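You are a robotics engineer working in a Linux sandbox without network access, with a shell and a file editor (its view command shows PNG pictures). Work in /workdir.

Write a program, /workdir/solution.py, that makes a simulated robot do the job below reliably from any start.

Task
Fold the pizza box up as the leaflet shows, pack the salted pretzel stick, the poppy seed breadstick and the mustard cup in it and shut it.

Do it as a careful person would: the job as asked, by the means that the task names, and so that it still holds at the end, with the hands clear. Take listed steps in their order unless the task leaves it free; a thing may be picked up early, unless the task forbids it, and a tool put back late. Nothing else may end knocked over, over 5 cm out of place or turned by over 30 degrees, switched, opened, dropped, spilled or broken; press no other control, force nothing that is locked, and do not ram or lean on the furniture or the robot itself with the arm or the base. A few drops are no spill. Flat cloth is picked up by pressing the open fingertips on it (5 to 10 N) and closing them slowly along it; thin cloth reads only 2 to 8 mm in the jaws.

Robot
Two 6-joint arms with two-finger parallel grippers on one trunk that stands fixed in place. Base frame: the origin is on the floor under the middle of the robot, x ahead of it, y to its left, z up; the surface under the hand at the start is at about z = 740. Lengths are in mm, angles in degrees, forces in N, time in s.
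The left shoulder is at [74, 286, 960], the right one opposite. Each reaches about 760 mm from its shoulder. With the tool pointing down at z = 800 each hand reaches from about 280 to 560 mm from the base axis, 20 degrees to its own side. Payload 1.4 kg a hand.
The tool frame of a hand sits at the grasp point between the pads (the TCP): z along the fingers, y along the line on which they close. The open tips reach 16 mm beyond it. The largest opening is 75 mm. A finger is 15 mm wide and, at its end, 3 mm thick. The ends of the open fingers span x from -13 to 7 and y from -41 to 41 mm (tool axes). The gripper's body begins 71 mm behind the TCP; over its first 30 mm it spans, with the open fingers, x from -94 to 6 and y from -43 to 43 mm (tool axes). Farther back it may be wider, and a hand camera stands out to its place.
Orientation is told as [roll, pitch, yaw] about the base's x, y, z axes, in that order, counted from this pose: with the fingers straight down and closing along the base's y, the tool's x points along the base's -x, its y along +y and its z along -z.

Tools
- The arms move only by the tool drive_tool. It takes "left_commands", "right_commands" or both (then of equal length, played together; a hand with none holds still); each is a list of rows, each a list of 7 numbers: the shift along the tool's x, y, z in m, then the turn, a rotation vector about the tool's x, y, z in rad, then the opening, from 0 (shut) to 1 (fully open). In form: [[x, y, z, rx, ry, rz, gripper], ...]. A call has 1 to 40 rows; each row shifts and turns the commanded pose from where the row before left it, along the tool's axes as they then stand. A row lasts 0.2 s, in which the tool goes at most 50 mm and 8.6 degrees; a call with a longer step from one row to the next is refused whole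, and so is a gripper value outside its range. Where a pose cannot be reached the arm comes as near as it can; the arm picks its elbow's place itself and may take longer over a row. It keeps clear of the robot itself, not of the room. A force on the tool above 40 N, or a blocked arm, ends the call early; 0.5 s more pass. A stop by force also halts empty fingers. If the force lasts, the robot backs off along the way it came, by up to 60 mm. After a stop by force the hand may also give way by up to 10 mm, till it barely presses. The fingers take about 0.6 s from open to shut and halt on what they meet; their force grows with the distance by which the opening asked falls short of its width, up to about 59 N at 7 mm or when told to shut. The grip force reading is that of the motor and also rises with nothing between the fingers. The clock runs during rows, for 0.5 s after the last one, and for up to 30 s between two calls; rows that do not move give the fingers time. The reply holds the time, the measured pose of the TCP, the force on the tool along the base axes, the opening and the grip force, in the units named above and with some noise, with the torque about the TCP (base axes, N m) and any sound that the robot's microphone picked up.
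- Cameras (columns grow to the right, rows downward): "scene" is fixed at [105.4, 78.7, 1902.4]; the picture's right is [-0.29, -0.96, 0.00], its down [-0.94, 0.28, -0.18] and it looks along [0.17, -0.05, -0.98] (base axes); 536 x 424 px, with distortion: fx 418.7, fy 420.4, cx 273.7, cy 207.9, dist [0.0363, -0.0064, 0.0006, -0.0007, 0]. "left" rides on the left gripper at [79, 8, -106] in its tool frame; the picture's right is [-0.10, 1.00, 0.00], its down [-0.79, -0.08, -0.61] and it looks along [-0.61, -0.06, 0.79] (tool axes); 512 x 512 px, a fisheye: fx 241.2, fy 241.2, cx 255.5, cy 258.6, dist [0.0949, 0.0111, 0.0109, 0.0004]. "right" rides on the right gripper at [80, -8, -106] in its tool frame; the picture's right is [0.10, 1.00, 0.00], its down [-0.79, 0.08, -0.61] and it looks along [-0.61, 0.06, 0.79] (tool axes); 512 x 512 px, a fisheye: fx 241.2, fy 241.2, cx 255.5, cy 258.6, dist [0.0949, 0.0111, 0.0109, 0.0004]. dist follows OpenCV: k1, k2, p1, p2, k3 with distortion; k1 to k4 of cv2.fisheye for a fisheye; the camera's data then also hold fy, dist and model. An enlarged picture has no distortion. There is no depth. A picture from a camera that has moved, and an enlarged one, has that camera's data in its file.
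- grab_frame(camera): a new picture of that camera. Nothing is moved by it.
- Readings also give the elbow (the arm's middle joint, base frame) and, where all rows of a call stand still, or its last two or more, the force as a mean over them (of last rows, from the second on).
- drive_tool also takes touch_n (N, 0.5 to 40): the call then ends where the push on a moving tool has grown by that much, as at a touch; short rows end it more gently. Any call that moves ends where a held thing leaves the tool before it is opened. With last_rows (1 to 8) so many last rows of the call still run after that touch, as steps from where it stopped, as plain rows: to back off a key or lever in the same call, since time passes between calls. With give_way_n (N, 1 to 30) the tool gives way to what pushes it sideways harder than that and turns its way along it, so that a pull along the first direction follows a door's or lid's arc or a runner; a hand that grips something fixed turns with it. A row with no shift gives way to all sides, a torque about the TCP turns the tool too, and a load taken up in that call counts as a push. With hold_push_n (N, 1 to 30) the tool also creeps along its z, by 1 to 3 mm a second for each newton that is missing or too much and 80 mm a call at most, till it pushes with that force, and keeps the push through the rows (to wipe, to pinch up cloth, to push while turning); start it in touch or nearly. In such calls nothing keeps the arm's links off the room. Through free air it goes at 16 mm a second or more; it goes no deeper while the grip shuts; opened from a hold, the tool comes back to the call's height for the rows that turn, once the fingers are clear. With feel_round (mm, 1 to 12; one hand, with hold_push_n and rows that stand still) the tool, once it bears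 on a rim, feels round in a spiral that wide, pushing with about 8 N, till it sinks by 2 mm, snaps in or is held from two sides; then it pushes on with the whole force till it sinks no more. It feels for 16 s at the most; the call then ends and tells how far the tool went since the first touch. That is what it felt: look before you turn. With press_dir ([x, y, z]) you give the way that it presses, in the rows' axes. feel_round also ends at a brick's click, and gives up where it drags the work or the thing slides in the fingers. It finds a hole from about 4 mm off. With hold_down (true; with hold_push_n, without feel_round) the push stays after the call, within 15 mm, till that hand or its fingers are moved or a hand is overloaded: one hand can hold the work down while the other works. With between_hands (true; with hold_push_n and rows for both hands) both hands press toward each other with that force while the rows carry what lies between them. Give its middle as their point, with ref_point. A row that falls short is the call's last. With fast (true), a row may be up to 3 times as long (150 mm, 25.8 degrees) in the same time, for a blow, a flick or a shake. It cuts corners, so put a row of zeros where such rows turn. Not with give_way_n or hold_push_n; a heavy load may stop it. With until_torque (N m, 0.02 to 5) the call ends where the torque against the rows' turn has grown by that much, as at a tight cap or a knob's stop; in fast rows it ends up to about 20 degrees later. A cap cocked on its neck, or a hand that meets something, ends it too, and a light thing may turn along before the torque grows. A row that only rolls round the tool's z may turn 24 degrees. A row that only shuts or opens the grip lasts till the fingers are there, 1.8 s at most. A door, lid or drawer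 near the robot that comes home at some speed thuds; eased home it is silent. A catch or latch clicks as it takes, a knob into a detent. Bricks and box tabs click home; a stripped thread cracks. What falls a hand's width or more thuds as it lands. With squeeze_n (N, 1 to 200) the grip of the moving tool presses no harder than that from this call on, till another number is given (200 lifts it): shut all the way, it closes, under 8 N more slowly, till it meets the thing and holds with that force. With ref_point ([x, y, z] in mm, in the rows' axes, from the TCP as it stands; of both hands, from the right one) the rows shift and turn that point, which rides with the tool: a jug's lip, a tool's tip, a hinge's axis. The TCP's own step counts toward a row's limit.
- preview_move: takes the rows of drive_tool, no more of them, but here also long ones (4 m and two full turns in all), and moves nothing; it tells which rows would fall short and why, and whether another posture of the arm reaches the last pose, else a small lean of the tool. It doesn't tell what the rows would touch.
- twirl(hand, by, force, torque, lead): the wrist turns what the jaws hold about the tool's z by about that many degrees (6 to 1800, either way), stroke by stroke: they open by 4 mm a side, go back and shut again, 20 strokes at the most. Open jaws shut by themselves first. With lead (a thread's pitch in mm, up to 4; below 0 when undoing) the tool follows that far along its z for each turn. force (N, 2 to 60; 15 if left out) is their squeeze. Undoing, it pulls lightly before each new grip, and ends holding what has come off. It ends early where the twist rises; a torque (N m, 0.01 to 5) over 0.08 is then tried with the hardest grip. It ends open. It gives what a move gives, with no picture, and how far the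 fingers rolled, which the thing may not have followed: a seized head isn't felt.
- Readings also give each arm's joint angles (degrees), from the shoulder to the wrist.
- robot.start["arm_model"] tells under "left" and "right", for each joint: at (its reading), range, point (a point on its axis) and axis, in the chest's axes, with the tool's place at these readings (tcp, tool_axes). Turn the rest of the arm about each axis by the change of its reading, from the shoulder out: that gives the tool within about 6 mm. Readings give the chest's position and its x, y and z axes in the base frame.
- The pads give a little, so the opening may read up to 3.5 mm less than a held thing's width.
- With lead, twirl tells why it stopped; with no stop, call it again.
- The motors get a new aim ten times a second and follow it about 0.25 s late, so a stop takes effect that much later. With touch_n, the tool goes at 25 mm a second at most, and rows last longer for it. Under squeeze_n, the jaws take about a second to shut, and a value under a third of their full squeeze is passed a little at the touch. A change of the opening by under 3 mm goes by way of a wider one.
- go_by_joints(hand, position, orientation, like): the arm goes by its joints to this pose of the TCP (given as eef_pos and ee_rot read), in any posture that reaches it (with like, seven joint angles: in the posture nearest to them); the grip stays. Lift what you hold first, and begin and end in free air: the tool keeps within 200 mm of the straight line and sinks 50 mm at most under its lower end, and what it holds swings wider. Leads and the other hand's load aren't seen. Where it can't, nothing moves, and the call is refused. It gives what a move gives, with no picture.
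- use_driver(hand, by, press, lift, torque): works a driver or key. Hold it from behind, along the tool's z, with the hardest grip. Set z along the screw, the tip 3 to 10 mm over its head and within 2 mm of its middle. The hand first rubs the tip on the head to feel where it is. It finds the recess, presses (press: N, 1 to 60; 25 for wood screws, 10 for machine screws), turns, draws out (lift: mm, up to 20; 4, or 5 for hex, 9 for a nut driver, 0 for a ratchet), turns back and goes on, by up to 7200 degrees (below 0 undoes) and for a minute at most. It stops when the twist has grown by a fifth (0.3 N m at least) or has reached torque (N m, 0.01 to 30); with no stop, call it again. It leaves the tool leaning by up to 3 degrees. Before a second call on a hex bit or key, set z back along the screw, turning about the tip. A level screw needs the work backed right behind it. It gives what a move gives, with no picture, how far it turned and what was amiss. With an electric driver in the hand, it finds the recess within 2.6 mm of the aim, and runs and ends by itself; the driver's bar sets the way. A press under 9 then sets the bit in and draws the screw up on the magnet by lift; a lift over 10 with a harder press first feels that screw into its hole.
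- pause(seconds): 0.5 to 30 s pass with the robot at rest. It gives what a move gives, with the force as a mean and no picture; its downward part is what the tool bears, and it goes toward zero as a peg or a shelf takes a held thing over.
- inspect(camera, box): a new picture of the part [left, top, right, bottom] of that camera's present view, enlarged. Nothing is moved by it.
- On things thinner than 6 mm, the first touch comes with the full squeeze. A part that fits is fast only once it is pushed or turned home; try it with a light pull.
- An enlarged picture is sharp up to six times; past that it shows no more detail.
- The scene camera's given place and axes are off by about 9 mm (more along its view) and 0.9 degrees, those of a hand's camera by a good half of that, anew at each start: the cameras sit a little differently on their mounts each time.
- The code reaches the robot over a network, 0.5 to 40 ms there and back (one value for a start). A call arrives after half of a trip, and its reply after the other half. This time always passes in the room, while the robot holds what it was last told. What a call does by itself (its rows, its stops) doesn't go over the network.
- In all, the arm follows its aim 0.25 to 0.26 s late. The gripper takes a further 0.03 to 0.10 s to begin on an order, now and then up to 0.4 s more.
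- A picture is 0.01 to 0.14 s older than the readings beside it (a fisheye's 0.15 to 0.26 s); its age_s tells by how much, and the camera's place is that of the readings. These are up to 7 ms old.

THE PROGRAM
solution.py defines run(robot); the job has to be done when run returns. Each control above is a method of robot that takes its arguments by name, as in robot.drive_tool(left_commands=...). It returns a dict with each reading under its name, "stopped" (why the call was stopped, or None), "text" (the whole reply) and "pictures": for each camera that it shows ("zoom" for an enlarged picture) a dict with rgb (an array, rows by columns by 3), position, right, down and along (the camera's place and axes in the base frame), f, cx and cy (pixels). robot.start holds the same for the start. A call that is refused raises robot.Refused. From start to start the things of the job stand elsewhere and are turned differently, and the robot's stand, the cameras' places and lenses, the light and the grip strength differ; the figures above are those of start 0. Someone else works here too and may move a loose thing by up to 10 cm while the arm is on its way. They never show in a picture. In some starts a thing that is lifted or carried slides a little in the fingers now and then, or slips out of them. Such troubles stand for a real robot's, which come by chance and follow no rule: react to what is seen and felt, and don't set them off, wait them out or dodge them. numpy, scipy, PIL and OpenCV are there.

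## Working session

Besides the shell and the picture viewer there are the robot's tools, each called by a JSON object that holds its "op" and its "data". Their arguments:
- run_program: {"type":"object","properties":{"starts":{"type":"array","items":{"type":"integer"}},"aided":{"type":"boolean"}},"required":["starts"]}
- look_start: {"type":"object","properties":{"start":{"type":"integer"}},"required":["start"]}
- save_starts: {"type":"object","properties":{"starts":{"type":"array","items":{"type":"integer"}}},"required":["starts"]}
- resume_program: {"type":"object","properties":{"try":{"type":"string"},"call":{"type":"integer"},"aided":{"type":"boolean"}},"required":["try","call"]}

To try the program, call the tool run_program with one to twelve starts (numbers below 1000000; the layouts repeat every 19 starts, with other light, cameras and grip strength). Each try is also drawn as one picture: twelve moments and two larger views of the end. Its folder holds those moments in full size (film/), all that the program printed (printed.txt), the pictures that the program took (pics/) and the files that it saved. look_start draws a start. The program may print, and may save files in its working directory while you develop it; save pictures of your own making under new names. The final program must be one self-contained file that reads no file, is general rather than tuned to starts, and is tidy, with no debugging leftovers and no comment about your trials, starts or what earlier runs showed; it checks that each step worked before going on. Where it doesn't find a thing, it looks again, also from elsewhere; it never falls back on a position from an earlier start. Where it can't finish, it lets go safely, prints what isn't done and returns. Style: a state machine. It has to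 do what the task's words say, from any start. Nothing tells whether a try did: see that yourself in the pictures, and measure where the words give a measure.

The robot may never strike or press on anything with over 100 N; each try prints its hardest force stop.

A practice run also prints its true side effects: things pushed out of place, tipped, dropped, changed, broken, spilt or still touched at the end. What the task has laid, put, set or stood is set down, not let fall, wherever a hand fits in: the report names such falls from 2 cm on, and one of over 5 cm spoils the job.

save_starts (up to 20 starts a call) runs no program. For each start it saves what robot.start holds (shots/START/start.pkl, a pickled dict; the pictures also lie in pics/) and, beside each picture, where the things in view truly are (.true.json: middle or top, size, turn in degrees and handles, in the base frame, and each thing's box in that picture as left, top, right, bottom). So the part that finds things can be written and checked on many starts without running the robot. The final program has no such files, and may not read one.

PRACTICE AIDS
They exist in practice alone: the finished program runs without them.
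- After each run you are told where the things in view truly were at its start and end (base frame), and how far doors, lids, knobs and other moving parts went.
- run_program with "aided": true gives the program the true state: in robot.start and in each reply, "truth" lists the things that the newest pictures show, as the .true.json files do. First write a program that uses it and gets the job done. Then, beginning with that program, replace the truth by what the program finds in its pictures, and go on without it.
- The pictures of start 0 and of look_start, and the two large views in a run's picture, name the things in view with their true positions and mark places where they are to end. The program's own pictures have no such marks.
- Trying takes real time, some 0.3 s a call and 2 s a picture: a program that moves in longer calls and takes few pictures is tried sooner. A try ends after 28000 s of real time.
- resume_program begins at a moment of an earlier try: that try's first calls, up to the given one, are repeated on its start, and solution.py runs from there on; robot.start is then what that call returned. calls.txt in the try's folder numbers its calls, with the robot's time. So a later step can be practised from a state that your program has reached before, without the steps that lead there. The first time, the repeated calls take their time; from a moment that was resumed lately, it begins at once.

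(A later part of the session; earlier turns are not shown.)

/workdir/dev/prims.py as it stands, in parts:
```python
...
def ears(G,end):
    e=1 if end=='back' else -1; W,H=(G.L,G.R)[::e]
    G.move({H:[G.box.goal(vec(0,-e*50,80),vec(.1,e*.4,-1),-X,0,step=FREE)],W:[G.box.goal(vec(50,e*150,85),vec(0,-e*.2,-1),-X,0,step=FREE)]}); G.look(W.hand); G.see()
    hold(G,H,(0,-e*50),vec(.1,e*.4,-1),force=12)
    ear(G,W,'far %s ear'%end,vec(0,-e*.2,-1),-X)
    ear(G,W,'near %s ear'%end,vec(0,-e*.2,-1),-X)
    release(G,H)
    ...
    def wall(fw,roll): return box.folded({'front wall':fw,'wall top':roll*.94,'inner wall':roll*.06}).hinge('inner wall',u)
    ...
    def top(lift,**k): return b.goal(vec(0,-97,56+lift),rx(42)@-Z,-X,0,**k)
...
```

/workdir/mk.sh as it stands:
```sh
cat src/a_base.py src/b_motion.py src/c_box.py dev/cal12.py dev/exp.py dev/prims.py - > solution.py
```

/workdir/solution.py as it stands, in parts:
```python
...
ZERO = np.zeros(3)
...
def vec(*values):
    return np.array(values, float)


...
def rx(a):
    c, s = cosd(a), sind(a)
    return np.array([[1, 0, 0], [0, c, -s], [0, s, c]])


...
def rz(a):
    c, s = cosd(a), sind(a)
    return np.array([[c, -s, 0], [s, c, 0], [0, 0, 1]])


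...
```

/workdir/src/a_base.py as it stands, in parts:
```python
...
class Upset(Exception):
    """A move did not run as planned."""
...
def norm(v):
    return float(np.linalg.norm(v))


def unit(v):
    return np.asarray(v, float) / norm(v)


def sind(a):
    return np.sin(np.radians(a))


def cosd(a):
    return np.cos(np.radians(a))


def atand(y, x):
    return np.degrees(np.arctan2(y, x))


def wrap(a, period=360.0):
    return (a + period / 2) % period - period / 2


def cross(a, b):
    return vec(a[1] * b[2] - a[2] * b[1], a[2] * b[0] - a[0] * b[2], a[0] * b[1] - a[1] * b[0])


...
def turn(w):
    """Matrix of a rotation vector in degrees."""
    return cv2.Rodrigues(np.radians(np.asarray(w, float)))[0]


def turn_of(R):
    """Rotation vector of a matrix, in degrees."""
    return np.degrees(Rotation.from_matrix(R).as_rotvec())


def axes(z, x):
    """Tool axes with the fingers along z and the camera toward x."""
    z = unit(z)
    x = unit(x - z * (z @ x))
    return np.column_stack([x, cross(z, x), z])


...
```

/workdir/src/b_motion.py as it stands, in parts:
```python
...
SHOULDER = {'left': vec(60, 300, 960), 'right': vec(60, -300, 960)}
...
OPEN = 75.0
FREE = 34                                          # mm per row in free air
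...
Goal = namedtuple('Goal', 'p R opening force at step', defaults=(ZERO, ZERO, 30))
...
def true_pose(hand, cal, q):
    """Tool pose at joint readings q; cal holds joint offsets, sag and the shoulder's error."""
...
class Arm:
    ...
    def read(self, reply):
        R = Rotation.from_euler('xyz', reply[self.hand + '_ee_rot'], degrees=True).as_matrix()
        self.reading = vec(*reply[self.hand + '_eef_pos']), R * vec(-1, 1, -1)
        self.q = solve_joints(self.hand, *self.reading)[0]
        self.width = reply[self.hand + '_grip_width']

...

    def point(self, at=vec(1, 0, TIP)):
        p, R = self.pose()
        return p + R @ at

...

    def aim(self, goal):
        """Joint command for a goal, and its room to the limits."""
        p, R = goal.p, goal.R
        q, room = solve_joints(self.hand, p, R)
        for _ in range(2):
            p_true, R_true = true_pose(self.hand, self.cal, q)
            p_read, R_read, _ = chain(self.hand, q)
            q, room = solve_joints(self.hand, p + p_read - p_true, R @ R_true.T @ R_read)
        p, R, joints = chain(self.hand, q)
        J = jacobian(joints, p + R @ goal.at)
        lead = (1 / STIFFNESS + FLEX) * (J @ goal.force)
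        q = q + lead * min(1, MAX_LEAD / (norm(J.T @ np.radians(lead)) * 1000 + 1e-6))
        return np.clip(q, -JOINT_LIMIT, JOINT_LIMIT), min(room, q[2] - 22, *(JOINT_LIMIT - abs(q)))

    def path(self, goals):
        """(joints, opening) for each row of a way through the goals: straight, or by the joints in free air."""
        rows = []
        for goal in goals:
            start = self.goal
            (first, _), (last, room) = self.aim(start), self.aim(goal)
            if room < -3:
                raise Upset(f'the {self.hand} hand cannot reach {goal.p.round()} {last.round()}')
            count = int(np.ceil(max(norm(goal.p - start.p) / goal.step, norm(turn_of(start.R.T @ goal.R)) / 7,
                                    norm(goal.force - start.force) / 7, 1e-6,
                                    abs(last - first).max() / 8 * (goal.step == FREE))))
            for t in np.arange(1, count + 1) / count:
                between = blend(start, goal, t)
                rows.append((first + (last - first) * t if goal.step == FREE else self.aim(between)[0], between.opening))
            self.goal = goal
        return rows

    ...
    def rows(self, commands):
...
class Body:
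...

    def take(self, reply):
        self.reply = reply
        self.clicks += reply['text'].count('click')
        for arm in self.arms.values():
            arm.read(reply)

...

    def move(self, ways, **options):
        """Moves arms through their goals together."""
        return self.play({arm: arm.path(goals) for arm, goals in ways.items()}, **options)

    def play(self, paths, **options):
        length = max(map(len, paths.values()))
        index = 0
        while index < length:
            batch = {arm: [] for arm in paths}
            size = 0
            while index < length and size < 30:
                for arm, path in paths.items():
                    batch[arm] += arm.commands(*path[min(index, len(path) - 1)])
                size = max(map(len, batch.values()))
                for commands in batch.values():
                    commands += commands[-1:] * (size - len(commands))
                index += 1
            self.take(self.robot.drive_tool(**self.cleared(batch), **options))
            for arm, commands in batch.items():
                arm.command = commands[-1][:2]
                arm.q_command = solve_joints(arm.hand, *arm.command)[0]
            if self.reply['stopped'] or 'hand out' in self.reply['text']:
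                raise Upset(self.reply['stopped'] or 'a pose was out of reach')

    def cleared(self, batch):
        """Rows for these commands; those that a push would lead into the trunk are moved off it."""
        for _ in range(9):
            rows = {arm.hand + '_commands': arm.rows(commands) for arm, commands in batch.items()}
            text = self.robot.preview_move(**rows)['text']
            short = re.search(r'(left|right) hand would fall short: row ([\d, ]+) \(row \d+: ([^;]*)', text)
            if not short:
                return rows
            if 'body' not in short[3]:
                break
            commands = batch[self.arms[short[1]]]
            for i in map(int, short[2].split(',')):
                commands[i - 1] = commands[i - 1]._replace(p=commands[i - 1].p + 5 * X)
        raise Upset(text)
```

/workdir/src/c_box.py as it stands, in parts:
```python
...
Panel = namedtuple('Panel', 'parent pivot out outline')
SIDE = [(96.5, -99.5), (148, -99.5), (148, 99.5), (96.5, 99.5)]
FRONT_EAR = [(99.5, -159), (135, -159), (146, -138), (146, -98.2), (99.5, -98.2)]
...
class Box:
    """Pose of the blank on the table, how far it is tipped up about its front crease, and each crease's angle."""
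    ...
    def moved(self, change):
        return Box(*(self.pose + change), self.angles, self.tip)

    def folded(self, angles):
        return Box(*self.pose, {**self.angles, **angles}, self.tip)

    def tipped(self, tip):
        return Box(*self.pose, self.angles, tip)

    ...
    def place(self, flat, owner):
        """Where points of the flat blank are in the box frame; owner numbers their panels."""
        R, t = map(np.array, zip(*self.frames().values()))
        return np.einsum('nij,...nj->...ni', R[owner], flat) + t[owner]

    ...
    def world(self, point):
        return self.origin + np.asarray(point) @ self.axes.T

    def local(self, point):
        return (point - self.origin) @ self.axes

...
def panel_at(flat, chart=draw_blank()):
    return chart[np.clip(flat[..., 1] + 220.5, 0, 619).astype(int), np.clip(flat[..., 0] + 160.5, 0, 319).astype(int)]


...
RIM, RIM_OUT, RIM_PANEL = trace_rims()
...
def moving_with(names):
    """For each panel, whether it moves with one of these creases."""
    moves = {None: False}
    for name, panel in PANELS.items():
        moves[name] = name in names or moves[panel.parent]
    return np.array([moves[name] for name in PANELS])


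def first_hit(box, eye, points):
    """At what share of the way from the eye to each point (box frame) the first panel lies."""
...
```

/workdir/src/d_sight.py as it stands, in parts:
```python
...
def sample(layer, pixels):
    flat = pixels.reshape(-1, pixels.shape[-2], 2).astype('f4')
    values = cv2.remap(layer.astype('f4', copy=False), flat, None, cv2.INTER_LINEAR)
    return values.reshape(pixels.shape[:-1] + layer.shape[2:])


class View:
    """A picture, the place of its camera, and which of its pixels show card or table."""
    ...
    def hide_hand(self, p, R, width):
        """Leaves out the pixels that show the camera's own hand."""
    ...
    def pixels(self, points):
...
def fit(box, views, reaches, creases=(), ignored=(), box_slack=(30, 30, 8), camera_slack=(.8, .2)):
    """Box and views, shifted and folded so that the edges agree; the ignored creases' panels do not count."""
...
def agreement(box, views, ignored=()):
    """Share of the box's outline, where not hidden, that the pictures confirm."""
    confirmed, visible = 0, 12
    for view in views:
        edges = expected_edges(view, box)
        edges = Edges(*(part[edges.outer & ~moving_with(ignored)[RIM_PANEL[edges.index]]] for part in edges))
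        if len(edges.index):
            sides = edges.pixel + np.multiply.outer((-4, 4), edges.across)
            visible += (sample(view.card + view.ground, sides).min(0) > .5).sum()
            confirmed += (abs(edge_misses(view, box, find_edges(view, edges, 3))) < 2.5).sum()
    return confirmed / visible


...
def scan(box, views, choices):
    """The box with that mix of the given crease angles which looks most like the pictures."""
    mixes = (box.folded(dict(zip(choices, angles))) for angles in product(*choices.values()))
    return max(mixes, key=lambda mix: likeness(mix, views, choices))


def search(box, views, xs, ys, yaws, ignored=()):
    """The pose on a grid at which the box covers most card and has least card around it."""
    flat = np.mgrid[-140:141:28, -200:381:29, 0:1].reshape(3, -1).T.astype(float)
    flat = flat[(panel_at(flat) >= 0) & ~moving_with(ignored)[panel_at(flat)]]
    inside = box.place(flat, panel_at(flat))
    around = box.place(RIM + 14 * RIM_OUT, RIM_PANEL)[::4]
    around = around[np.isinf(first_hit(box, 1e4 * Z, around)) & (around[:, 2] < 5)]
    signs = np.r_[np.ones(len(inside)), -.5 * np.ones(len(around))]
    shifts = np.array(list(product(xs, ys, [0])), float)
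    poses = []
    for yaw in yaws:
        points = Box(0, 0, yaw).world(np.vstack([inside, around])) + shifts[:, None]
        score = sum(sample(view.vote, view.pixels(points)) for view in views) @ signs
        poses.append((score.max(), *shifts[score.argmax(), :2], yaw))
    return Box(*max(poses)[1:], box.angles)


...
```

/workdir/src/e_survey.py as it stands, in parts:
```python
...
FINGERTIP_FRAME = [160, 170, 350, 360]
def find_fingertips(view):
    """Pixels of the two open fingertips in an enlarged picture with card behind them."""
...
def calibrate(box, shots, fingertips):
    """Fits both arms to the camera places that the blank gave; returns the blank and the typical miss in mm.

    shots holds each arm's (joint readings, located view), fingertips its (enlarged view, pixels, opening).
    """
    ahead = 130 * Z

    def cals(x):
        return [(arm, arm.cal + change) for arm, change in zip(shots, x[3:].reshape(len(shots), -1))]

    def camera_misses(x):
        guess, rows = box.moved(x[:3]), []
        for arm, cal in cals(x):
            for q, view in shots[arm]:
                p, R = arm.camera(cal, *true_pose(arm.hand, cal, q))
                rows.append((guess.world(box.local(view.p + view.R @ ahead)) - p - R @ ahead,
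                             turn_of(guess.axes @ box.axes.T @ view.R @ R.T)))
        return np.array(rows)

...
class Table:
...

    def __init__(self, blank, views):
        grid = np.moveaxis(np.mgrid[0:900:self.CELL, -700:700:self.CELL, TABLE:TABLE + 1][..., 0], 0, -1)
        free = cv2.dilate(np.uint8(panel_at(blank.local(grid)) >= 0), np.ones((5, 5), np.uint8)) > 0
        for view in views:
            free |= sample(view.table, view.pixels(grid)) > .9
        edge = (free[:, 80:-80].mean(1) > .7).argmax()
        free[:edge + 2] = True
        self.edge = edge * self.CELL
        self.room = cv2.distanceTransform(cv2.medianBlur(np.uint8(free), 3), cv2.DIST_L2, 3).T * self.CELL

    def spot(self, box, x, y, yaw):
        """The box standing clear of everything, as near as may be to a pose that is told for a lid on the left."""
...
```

```bash
cd /workdir && python3 - <<'E'
s=open('src/b_motion.py').read()
a=s.index('    def take(self, reply):'); b=s.index('    def move(self, ways')
s=s[:a]+'''    def ask(self, control, **arguments):
        reply = getattr(self.robot, control)(**arguments)
        self.clicks += reply['text'].count('click')
        return reply

    def do(self, control, **arguments):
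        self.reply = self.ask(control, **arguments)
        for arm in self.arms.values():
            arm.read(self.reply)

    def wait(self, seconds):
        self.do('pause', seconds=seconds)

    def resync(self):
        """Makes the commands agree with where the arms are after a stop."""
        for hand, arm in self.arms.items():
            arm.resync(arm.width)
            self.do('go_by_joints', hand=hand, position=self.reply[hand + '_eef_pos'],
                    orientation=self.reply[hand + '_ee_rot'])

'''+s[b:]
s=s.replace("self.take(self.robot.drive_tool(**self.cleared(batch), **options))","self.do('drive_tool', **self.cleared(batch), **options)")
s=s.replace("self.robot.preview_move(**rows)['text']","self.ask('preview_move', **rows)['text']")
s=s.replace('''        """Moves arms through their goals together."""
        return self.play({arm: arm.path(goals) for arm, goals in ways.items()}, **options)

    def play(self, paths, **options):
''','''        """Moves arms through their goals together."""
        paths = {arm: arm.path(goals) for arm, goals in ways.items()}
''')
s=s.replace('''    def path(self, goals):''','''    def outward(self, point):
        return unit((point - SHOULDER[self.hand]) * (1, 1, 0))

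    def within_reach(self, goal):
        """The goal with the fingers leaning outward by as much as it takes to reach it."""
        axis = cross(self.outward(goal.p), Z)
        leaning = (goal._replace(R=turn(axis * lean) @ goal.R) for lean in range(0, 50, 4))
        return next((option for option in leaning if self.aim(option)[1] > 2), goal)

    def path(self, goals):''')
s=s.replace("cannot reach {goal.p.round()} {last.round()}","cannot reach {goal.p.round()}")
open('src/b_motion.py','w').write(s)

s=open('src/d_sight.py').read()
a=s.index('def search(')
s=s[:a]+'''def search(box, views, shift, swing, ignored=()):
    """The pose, up to shift mm and swing degrees away, at which the box covers most card and has least around it."""
    flat = np.mgrid[-140:141:28, -200:381:29, 0:1].reshape(3, -1).T.astype(float)
    flat = flat[(panel_at(flat) >= 0) & ~moving_with(ignored)[panel_at(flat)]]
    inside = box.place(flat, panel_at(flat))
    around = box.place(RIM + 14 * RIM_OUT, RIM_PANEL)[::4]
    around = around[np.isinf(first_hit(box, 1e4 * Z, around)) & (around[:, 2] < 5)]
    signs = np.r_[np.ones(len(inside)), -.5 * np.ones(len(around))]
    shifts = np.mgrid[-shift:shift + 1:15, -shift:shift + 1:15, 0:1].reshape(3, -1).T
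    changes = []
    for yaw in range(-swing, swing + 1, 6):
        points = box.moved(yaw * Z).world(np.vstack([inside, around])) + shifts[:, None]
        score = sum(sample(view.vote, view.pixels(points)) for view in views) @ signs
        changes.append((score.max(), *shifts[score.argmax(), :2], yaw))
    return box.moved(max(changes)[1:])


# The flat blank as one picture shows it, the view placed to suit it, and how well the two agree.
Sighting = namedtuple('Sighting', 'box view agreement')


def sight_blank(view, guess, shift, swing):
    box = fit(search(guess, [view], shift, swing), [view], (20, 12))[0]
    views = fit(box, [view], (30, 20, 10, 5, 3, 3), box_slack=(1e-3,) * 3, camera_slack=(25, 5))[1]
    return Sighting(box, views[0], agreement(box, views))


def find_blank(view):
    sightings = (sight_blank(view, Box(420, 0, yaw), 270, 60) for yaw in (0, 180))
    return max(sightings, key=lambda sighting: sighting.agreement)


def track(box, views, unsure):
    """The box as the views show it, or None; unsure lists the angles that some creases may have."""
    guess = fit(box, views, (14, 8, 4), ignored=unsure)[0]
    if agreement(guess, views, unsure) < .6:
        guess = fit(search(box, views, 135, 36, unsure), views, (20, 14, 8, 4), ignored=unsure)[0]
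        if agreement(guess, views, unsure) < .4:
            return None
    for name, angles in unsure.items():
        guess = scan(guess, views, {name: angles})
    return fit(guess, views, (8, 5, 3), list(unsure))[0]


'''
open('src/d_sight.py','w').write(s)

s=open('src/e_survey.py').read()
s=s.replace('''            for q, view in shots[arm]:
                p, R = arm.camera(cal, *true_pose(arm.hand, cal, q))
                rows.append((guess.world(box.local(view.p + view.R @ ahead)) - p - R @ ahead,
                             turn_of(guess.axes @ box.axes.T @ view.R @ R.T)))''','''            for q, (blank, view, _) in shots[arm]:
                p, R = arm.camera(cal, *true_pose(arm.hand, cal, q))
                rows.append((guess.world(blank.local(view.p + view.R @ ahead)) - p - R @ ahead,
                             turn_of(guess.axes @ blank.axes.T @ view.R @ R.T)))''').replace("(joint readings, located view)","(joint readings, sighting)")
s=s.replace('''    def __init__(self, blank, views):''','''    def __init__(self, blank, sightings):''').replace('''        for view in views:
            free |= sample(view.table, view.pixels(grid)) > .9''','''        for box, view, _ in sightings:
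            free |= sample(view.table, view.pixels(box.world(blank.local(grid)))) > .9''')
open('src/e_survey.py','w').write(s)
E
cat > src/g_hands.py <<'E'
# ---------------------------------------------------------------- handwork

# Poses from which a hand sights the blank: the fingertips' x, their way toward the hand's own side and their
# height, the lean of the fingers in these first two directions, and the camera's bearing.
SURVEY = [(390, 60, 160, 0, -.2, 0), (290, 60, 240, .2, -.4, -25), (300, 40, 55, .1, -.3, -40),
          (350, 20, 60, -.1, -1, 0), (450, 60, 55, .45, -.3, 10), (380, 130, 55, .1, .6, 0),
          (390, 110, 70, .1, .3, 70), (450, 130, 55, 0, -.35, 90), (290, 110, 55, -.1, -.1, 90),
          (350, 170, 230, .2, -.4, 130)]


def between(first, last, step):
    """Evenly spaced values after the first and up to the last."""
    return np.linspace(first, last, int(abs(last - first) / step) + 2)[1:]


def on_front_wall(box, opening=0, lift=0, press=0, **how):
    return box.goal(vec(0, -98, 22 + lift), -Z, -X, opening, force=-Z * press, **how)


class Hands(Body):
    """The single looks, holds and folds that the job is made of."""

    def __init__(self, robot):
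        super().__init__(robot)
        self.box = self.table = self.front = self.rear = None
        self.unsure = {}
        self.holding = set()

    # Looking

    def picture(self, camera):
        return View(self.ask('grab_frame', camera=camera)['pictures'][camera])

    def view(self, arm):
        view, pose = self.picture(arm.hand), arm.pose()
        view.p, view.R = arm.camera(arm.cal, *pose)
        view.hide_hand(*pose, arm.width)
        return view

    def go(self, goals):
        """Takes arms through free air to these goals and lets them come to rest."""
        self.move({arm: [arm.within_reach(goal)._replace(step=FREE)] * 3 for arm, goal in goals.items()})

    def park(self, *arms):
        self.go({arm: Goal(vec(230, arm.side * 480, 1030), axes(-Z, rz(arm.side * 30) @ -X), OPEN) for arm in arms})

    def sight_from_all_sides(self, arm):
        frame, shots = Box(0, self.box.world(40 * Y)[1] * .7, 90 - 90 * arm.side), []
        for *point, ahead, aside, bearing in SURVEY:
            self.go({arm: frame.goal(point, vec(ahead, aside, -1), rz(-bearing) @ -X, 0)})
            shots.append((arm.q, sight_blank(self.view(arm), self.box, 90, 12)))
        return [(q, sighting) for q, sighting in shots if sighting.agreement > .65]

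    def sight_fingertips(self, arm):
        along = np.clip(self.box.local(vec(self.box.pose[0], arm.side * 80, 0))[1], -20, 250)
        self.go({arm: self.box.goal(vec(-50, along, 60), -Z, -X, OPEN)})
        view = View(self.ask('inspect', camera=arm.hand, box=FINGERTIP_FRAME)['pictures']['zoom'])
        return view, find_fingertips(view), arm.width

    def look(self, *arms):
        """Brings the box's pose and the creases last worked on up to date."""
        box = track(self.box, [self.view(arm) for arm in arms], self.unsure)
        if not box:
            raise Upset('the box is not in sight')
        self.box, self.unsure = box, {}

    def look_over_box(self):
        box = self.box
        u = np.clip(box.pose[0], 330, 420) - box.pose[0]
        goals = {self.front: box.goal(vec(u, -140, 160), vec(0, .25, -1), -X, 0),
                 self.rear: box.goal(vec(u, 140, 160), vec(0, -.25, -1), -X, 0)}
        if box.angles['back wall'] > 12:
            goals[self.rear] = box.goal(vec(u + 40, 230, 300), vec(.1, -.3, -1), -X, 0)
        goals = {arm: goal for arm, goal in goals.items() if arm not in self.holding}
        self.go(goals)
        self.look(*goals)

    def expect(self, name, angle, lowest, highest):
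        """Notes the angle at which a crease should come to rest, and the range in which to look for it."""
        self.box = self.box.folded({name: angle})
        self.unsure[name] = np.arange(lowest, highest + 1, 6.0)

    # Holding

    def hold(self, arm, point, fingers, force, bias=ZERO):
        """Presses the shut fingertips on a point of the box."""
        def above(lift, **how):
            return self.box.goal(point + lift * Z, fingers, -X, 0, **how)

        self.move({arm: [above(75, step=FREE), above(7, step=20), above(0, step=2), above(0, force=-Z * force),
                         above(0, force=bias - Z * force)]})

    def release(self, arm, way=75 * Z):
        eased = arm.goal._replace(p=arm.pose()[0], force=ZERO, step=20)
        self.move({arm: [eased, eased._replace(p=eased.p + way)]})

    def grip(self, arm, goal, thickness=3):
        """Goes to a goal with open fingers and shuts them on card."""
        closing = [goal._replace(opening=thickness + (goal.opening - thickness) * share) for share in (.55, .22, .06)]
        self.move({arm: [goal._replace(step=16), *closing] + [goal._replace(opening=0)] * 2}, squeeze_n=200)
        if not thickness * .3 < arm.width < thickness + 6:
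            raise Upset(f'the {arm.hand} hand missed the card')

    def carry(self, side, spot):
        """Slides the box to a spot by one of its side walls."""
        def on_wall(box, opening, lift=0, **how):
            hinge, up, _ = box.folded({side: 85}).hinge(side, -45)
            return box.goal(hinge + up * 24 + lift * Z, -up, -Y, opening, **how)

        self.park(self.rear)
        self.move({self.front: [on_wall(self.box, 45, 60, step=FREE)]})
        self.grip(self.front, on_wall(self.box, 45))
        self.box = spot
        self.move({self.front: [on_wall(spot, 0, step=12)]})
        self.move({self.front: [on_wall(spot, 45)] * 2 + [on_wall(spot, 45, 60)]})

    def take_box(self):
        """Grips the finished front wall."""
        if self.front not in self.holding:
            self.look_over_box()
            self.park(self.rear)
            self.move({self.front: [on_front_wall(self.box, 50, 80, step=FREE)]})
            self.grip(self.front, on_front_wall(self.box, 50), 10)
            self.holding.add(self.front)

    def swing_box(self, spot):
        """Takes the held box to a spot, tipped on the way so that its lid passes over everything."""
        tip = np.interp(self.box.angles['back wall'], (0, 40), (35, 20))
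        way = [on_front_wall(box.tipped(tip), lift=3) for box in (self.box, spot)]
        if abs(wrap(spot.pose - self.box.pose)).max() < 6:
            way = []
        self.move({self.front: way + [on_front_wall(spot), on_front_wall(spot, press=5)]})
        self.box = spot

    def leave_box(self):
        if self.front in self.holding:
            self.holding.clear()
            self.move({self.front: [self.front.goal._replace(force=ZERO, opening=40)] * 2})
            self.release(self.front)

    # Side walls and ears

    def pinch_up(self, side):
        """Starts a flat side wall: one finger pins the base while the other lifts the wall's edge."""
        box, arm = self.box, self.front
        hinge, out, _ = box.folded({side: 0}).hinge(side, -55)
        edge, push = hinge + out * WALL - 1.5 * Z, -17 * Z - 5.5 * out

        def fingers(tilt):
            return out * sind(tilt) - Z * cosd(tilt)

        def at_edge(gap, lift, **how):
            return box.goal(edge + out * gap + lift * Z, fingers(-4), -Y, OPEN, out, **how)

        def pinning(span, tilt, width, lift=0, **how):
            return box.goal(edge - out * span + (3 + lift) * Z, fingers(tilt), -Y, width, -out, **how)

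        self.expect(side, 10, 0, 30)
        self.move({arm: [at_edge(6, 60, step=FREE), at_edge(6, 8, step=20), at_edge(6, 0, step=2.7, force=-1.5 * Z),
                         *[at_edge(0, 0, step=3, force=-2 * Z - 4 * out)] * 2, pinning(76, -3.5, OPEN, force=push)]})
        self.move({arm: [pinning(76, -3.5, 73, force=push, opening=0)] * 4}, squeeze_n=14)
        span, way = arm.width + 2, []
        for angle in np.linspace(4, 30, 8):
            x, z = arm.width + WALL * (cosd(angle) - 1), WALL * sind(angle) - 3
            way.append(pinning(span, atand(z, x), np.hypot(x, z), force=push + out * angle / 12, opening=0))
        if arm.width > 45:
            self.move({arm: way})
            self.wait(2)
        self.move({arm: [pinning(span, 20, OPEN), pinning(span, 20, OPEN, 10), pinning(span, 0, OPEN, 60)]})

    def sweep_over(self, side, lean):
        """Hooks one finger under a started side wall and folds it far over, so that it stays upright."""
        box, arm, start = self.box, self.front, self.box.angles[side]
        hinge, out, _ = box.folded({side: 0}).hinge(side, -45)

        def behind(angle, radius=WALL, gap=0, lift=0, along=0, across=0, **how):
            _, up, inward = box.folded({side: angle}).hinge(side)
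            tilt = np.interp(angle, (50, 100), (-12, 0))
            depth = np.interp(angle, (35, 60, 85, 105), (min(20, WALL * sind(start) - 1), 18, 18, 0))
            return box.goal(hinge + up * radius - inward * 1.5 + out * gap + lift * Z,
                            out * sind(tilt) - Z * cosd(tilt) + Y * lean, -Y, 50, out, depth,
                            inward * across - up * along, **how)

        self.expect(side, 80, 0, 96)
        self.move({arm: [behind(start, gap=6, lift=45, step=FREE), behind(start, gap=6, lift=6, step=12),
                         behind(start, gap=6, step=3), behind(start, along=4.5, step=3)]})
        self.move({arm: [behind(a, along=np.interp(a, (25, 70), (4.5, 0)),
                                across=min(.27 * (a - start), np.interp(a, (50, 75), (5.5, 5))))
                         for a in between(start, 82, 7)]})
        self.move({arm: [behind(a, np.interp(a, (85, 105), (WALL, 40.5)), across=np.interp(a, (90, 135), (5, 7.5)))
                         for a in np.linspace(92, 135, 7)]})
        self.wait(7)
        self.move({arm: [behind(a, 41.5) for a in (130, 115, 100, 85, 70)] + [behind(70, lift=40)]})

    def fold_ear(self, arm, ear):
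        """Pushes an ear far over; the push grows where the finger lags."""
        box, start = self.box, max(0, self.box.angles[ear])
        side, end = (1 if 'far' in ear else -1), (1 if 'back' in ear else -1)
        furthest, extra = 145 + 10 * end, 0.0

        def behind(angle, gap=7, lift=0, push=0, **how):
            hinge, along, inward = box.folded({ear: angle}).hinge(ear, side * 128)
            camera = -X - Y * end * (side < 0) * np.interp(angle, (20, 100), (1.2, 0))
            return box.goal(hinge + along * 41 - inward * gap + lift * Z, vec(0, -end * .2, -1), camera, 0,
                            force=inward * push, **how)

        self.expect(ear, 90, 0, 120)
        self.move({arm: [behind(start, 24, 45, step=FREE), behind(start, 24, step=15), behind(start)]})
        for stage in np.array_split(between(start, furthest, 14), 3):
            for _ in range(4):
                self.move({arm: [behind(a, push=min(1.1, (a - start) / 10) + extra) for a in stage]})
                stage = stage[-1:]
                if box.axes @ box.folded({ear: stage[0]}).hinge(ear)[2] @ arm.lag() < 8:
                    break
                extra += .8
        self.wait(4.5 + 1.5 * end)
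        self.move({arm: [behind(a) for a in between(furthest, 85, 20)] + [behind(70, lift=45)]})

    # Front wall

    def crease_front_wall(self):
        """Starts the front crease by tipping the tray up while the front wall is held down."""
        box, arm = self.box, self.rear
        hinge, up, _ = box.folded({'near side': 88}).hinge('near side', 55)

        def on_wall(tip, opening=0, lift=0, **how):
            return box.tipped(tip).goal(hinge + up * 24 + lift * Z, rx(-30) @ -up, Y, opening, **how)

        self.expect('front wall', 19, 0, 42)
        self.hold(self.front, vec(-5, -124, 3), vec(.05, .75, -1), 18)
        self.move({arm: [on_wall(0, 45, 70, step=FREE)]})
        self.grip(arm, on_wall(0, 45))
        self.move({arm: [on_wall(tip, force=3 * Z) for tip in np.linspace(4, 38, 7)]})
        self.wait(6)
        self.move({arm: [on_wall(28), on_wall(20)]})
        self.release(self.front, -120 * self.front.goal.R[:, 2])
        self.move({arm: [on_wall(tip) for tip in (14, 8, 4, 0, 0)] + [on_wall(0, 45)] * 2 + [on_wall(0, 45, 70)]})

    def curl_front_wall(self):
        """Forks the started front wall up, grips the inner wall and creases the wall's top."""
        box, arm, start = self.box, self.front, self.box.angles['front wall']

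        def inner_wall(angle, curl):
            return box.folded({'front wall': angle, 'wall top': curl * .94, 'inner wall': curl * .06}).hinge('inner wall')

        def fork(angle, gap=0, lift=0, **how):
            hinge, out, inward = inner_wall(angle, 0)
            force = inward * min(2.6, (angle - start) * .1) - out * np.interp(angle, (20, 50), (2.5, 0))
            return box.goal(hinge + out * 50.4 - inward * 1.5 - Y * gap + lift * Z, rx(min(90 - angle, 40)) @ -Z + .1 * X,
                            -X, 36, -Y, 22, force * (gap == 0), **how)

        def gripping(angle, curl, push=0, opening=0, back=0):
            hinge, out, _ = inner_wall(angle, curl)
            return box.goal(hinge + out * (back - 6.5), .1 * X - out, -X, opening, force=rx(-angle) @ Z * push, step=12)

        self.expect('front wall', 35, 6, 60)
        self.expect('wall top', 58, 0, 78)
        self.move({arm: [fork(start, 45, 45, step=FREE), fork(start, 14, step=12), fork(start, step=4),
                         *map(fork, between(start, 52, 6))]})
        closing = (24, 30), (14, 20), (12, 10), *[(12, 0)] * 3, *[(0, 0)] * 3
        self.move({arm: [gripping(52, 6, 2.4, opening, back) for opening, back in closing]}, squeeze_n=200)
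        if arm.width < 1:
            raise Upset('the fingers missed the inner wall')
        self.move({arm: [gripping(angle, 12, 2) for angle in (60, 68, 76, 84, 88)]})
        self.wait(3)
        for angle, curl in (60, 50), (35, 85), (22, 106):
            self.move({arm: [gripping(angle, curl, -4.5)]})
        self.wait(6)
        self.move({arm: [gripping(30, 90, -2), gripping(40, 68), *[gripping(40, 68, 0, 40)] * 2,
                         gripping(40, 68, 0, 40, 75)]})

    def roll_inner_wall(self):
        """One finger keeps the front wall upright while the other rolls the inner wall down over the ears."""
        box, arm, start, trim = self.box, self.front, self.box.angles['front wall'], 0.0

        def outside(angle, push=0, back=0, lift=0, **how):
            hinge, up, inward = box.folded({'front wall': angle}).hinge('front wall')
            return box.goal(hinge + up * 41 - inward * 1.5 + rx(53) @ Z * back + lift * Z, rx(53) @ -Z, -X, OPEN, -Y,
                            force=inward * push, **how)

        self.expect('front wall', 89, 35, 95)
        self.expect('wall top', 90, 54, 90)
        self.expect('inner wall', 89, 5, 113)
        self.move({arm: [outside(start, back=100, lift=50, step=FREE), outside(start - 9, back=80),
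                         outside(start - 9, step=12)] + [outside(a, (a - start) * .06) for a in np.linspace(start, 80, 7)]})
        for goal in [outside(88, 3.2)] + [box.goal(vec(0, v, z), rx(tilt) @ -Z, -X, opening, Y, force=vec(0, *force), step=9)
                                          for v, z, opening, tilt, *force in ROLL]:
            for _ in range(3):
                self.move({arm: [goal._replace(force=goal.force + box.axes[:, 1] * trim)]})
                lag = arm.lag() @ box.axes[:, 1]
                trim = np.clip(trim + .12 * lag, -2, 2)
                if abs(lag) < 2:
                    break

    def seat_tabs(self):
        """With the fingers astride the double wall: squeezes it, pulls its foot to the slots and presses it home."""
        box, arm = self.box, self.front

        def astride(z, opening, **how):
            return box.goal(vec(0, -98, z), -Z, -X, opening, **how)

        self.move({arm: [box.goal(vec(0, -103, 11), -Z, -X, width, -Y, opening=0) for width in (16, 10, 10, 10, 10)]},
                  squeeze_n=200)
        self.wait(2)
        self.move({arm: [astride(11, 25)] * 2 + [astride(4, opening) for opening in (25, 25, 12, 0, 0, 0)]})
        self.move({arm: [astride(4, 0, force=-6 * Y)]})
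        self.move({arm: [box.goal(vec(0, -93, 6), -Z, -X, opening, Y, force=-7 * Y) for opening in (20, 30, 30, 30)]})
        self.move({arm: [astride(8, 30), astride(75, 30)]})
        self.hold(arm, vec(0, -96, 55), -Z, 20)
        self.wait(5)
        self.release(arm, 50 * Z)

    # Back wall and lid

    def crease_back_wall(self):
        """Takes the flap of the tipped box and raises the lid while the tray is laid flat."""
        box, front, rear, start = self.box, self.front, self.rear, self.box.angles['back wall']

        def on_flap(tip, angle, opening=0, back=0, push=0, **how):
            state = box.tipped(tip).folded({'back wall': angle})
            hinge, out, inward = state.hinge('lid', -30)
            return state.goal(hinge + out * (168 + back), -out, -X, opening, force=inward * push, **how)

        def together(first, last, push):
            stages = np.linspace(first, last, 9)[1:]
            self.move({front: [on_front_wall(box.tipped(tip), press=5) for tip, _ in stages],
                       rear: [on_flap(*stage, push=push) for stage in stages]})

        self.move({rear: [on_flap(box.tip, start, OPEN, 95, step=FREE)]})
        self.grip(rear, on_flap(box.tip, start, OPEN))
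        self.expect('back wall', 40, 0, 60)
        together((box.tip, start), (0, 65), 1)
        self.move({rear: [on_flap(0, angle, push=1) for angle in (72, 79, 86, 91)]})
        self.wait(6)
        together((0, 91), (24, 42), 0)
        self.box = self.box.tipped(24)
        self.move({rear: [on_flap(24, 42, OPEN)] * 2 + [on_flap(24, 42, OPEN, 95)]})

    def on_wing(self, wing, angle, opening=0, back=0, **how):
        hinge, out, _ = self.box.folded({wing: angle}).hinge(wing, 308)
        up = self.box.hinge('lid')[1]
        return self.box.goal(hinge + out * 33 + up * back, -up, -out, opening, **how)

    def look_along_lid(self):
        hinge, up, inward = self.box.hinge('flap')
        self.go({self.rear: self.box.goal(hinge + up * 70 + X * 50, -up - .15 * inward, inward - X, OPEN)})
        self.look(self.rear)

    def fold_wing(self, wing):
        arm, start = self.rear, self.box.angles[wing]
        self.move({arm: [self.on_wing(wing, start, 60, 100, step=FREE)]})
        self.grip(arm, self.on_wing(wing, start, 60))
        self.expect(wing, 88, 0, 108)
        self.move({arm: [self.on_wing(wing, angle) for angle in between(start, 154, 7)]})
        self.wait(7)
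        self.move({arm: [self.on_wing(wing, angle) for angle in (135, 120, 105, 90)]
                   + [self.on_wing(wing, 90, 25)] * 2 + [self.on_wing(wing, 90, 25, 100)]})

    def fold_flap(self):
        box, arm, start = self.box, self.rear, self.box.angles['flap']

        def on_flap(angle, opening=0, back=0, push=0, **how):
            state = box.folded({'flap': angle, 'back wall': min(box.angles['back wall'], 158 - angle)})
            hinge, out, _ = state.hinge('flap')
            return state.goal(hinge + out * (16 + back), .6 * X - out, -X, opening,
                              force=-state.hinge('lid')[2] * push, **how)

        self.move({arm: [on_flap(start, OPEN, 70, step=FREE)]})
        self.grip(arm, on_flap(start, OPEN))
        self.expect('flap', 70, 0, 96)
        self.move({arm: [on_flap(angle, push=.9) for angle in between(start, 120, 7)]})
        self.wait(7)
        self.move({arm: [on_flap(angle) for angle in (105, 90, 72)] + [on_flap(72, 25)] * 2 + [on_flap(72, 25, 60)]})

    def lower_lid(self):
        """Pushes the lid over till its wings are inside the side walls; the rear hand stays on it."""
        box, arm = self.box, self.rear
        start = box.angles['back wall'] + box.angles['lid']

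        def behind(angle, gap=0, back=0, **how):
            hinge, out, inward = box.folded({'back wall': min(angle, 90), 'lid': max(0, angle - 90)}).hinge('lid')
            radius = np.interp(angle, (70, 110, 155), (165, 140, 115))
            push = min((angle - start) * .02, 1) + np.interp(angle, (92, 112, 140, 155), (0, .8, 1.1, .9))
            return box.goal(hinge + out * (radius + back) - inward * (4 + gap),
                            rx(np.interp(angle, (30, 90, 150), (18, 40, 50))) @ -Y + .4 * X, -X, 0,
                            force=push * (inward - .4 * out), **how)

        self.hold(self.front, vec(0, -97, 56), rx(42) @ -Z, 15, 3 * Y)
        self.move({arm: [box.goal(vec(0, 330, 260), rx(50) @ -Y + .5 * X, -X, 0, step=FREE),
                         behind(start, 25, 70, step=FREE), behind(start, 25, step=20), behind(start)]})
        self.expect('back wall', 90, 30, 96)
        self.expect('lid', 66, 0, 90)
        for stage in np.array_split(between(start, 155, 6), 4):
            self.move({arm: [behind(angle) for angle in stage]})
        self.release(self.front, -60 * self.front.goal.R[:, 2])

    def tuck_flap(self):
        """Takes the lid's front edge between the fingers, bends the flap inside the front wall and presses the lid shut."""
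        box, front, rear = self.box, self.front, self.rear
        start = box.angles['lid'], box.angles['flap']

        def astride(lid, flap, back=0, slack=0, lift=0, **how):
            state = box.folded({'back wall': 90, 'lid': lid, 'flap': flap})
            (_, out, down), (hinge, along, inward) = state.hinge('lid'), state.hinge('flap')
            upper, lower = hinge - out * 26 - down * 1.5, hinge + along * 27 - inward * 1.5
            fingers, force = rx(-90) @ unit(upper - lower), down * .5 - out * (flap - start[1]) * .105
            return box.goal((upper + lower) / 2 - fingers * back - Y * lift, fingers, -X, norm(upper - lower) + slack,
                            force=force * (back == 0), **how)

        self.move({front: [astride(*start, 60, 15, 60), astride(*start, 50, 15), astride(*start, 8, 10, step=12),
                           astride(*start, step=4)]})
        self.release(rear, 25 * Z)
        self.hold(rear, vec(0, 96, 57), vec(.1, -.5, -1), 9)
        for stage in ((67, 80), (68, 92)), ((69, 100), (70, 106)), ((74, 106), (78, 106)), ((80, 106), (82, 104)):
            self.move({front: [astride(*angles) for angles in stage]})
        self.expect('back wall', 88, 40, 94)
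        self.expect('lid', 92, 32, 98)
        self.expect('flap', 87, 15, 93)
        self.move({front: [box.goal(vec(0, -97, 55), rx(tilt) @ -Z, -X, 32, -Y, force=-Z * press)
                           for tilt, press in ((40, 1), (20, 2), (0, 4), (0, 10))]})
        self.wait(8)
        self.release(front)
        self.release(rear)


E
python3 - <<'E'
s=open('/workdir/src/g_hands.py').read()
s=s.replace('''

def between(first''','''
# The way of the finger that rolls the inner wall down: its v and z, the opening, the tilt, and its force in v and z.
ROLL = [(-65, 79, 53, 43, 3, 0), (-60, 69, 51, 31, 2.5, -1.5), (-58, 58, 49, 18, 1.5, -4), (-58, 50, 48, 9, 0, -8),
        (-61, 42, 46, 6, -2, -10), (-66, 33, 40, 4, -3, -9), (-73, 25, 32, 2, -2, -6), (-81, 19, 23, 0, -1, -4),
        (-80, 9, 24, 0, 0, -9)]


def between(first''',1)
open('/workdir/src/g_hands.py','w').write(s)
s=open('/workdir/src/c_box.py').read()
s=s.replace("SIDE = [(96.5","WALL = 51.5\nSIDE = [(96.5",1)
open('/workdir/src/c_box.py','w').write(s)
s=open('/workdir/src/b_motion.py').read()
a=s.index("    def point(self"); b=s.index("    def aim(self")
s=s[:a]+'''    def lag(self):
        """How far the working point of the tool is from its goal."""
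        p, R = self.pose()
        return self.goal.p - p + (self.goal.R - R) @ self.goal.at

'''+s[b:]
open('/workdir/src/b_motion.py','w').write(s)
E
```

```text
(no output)
```

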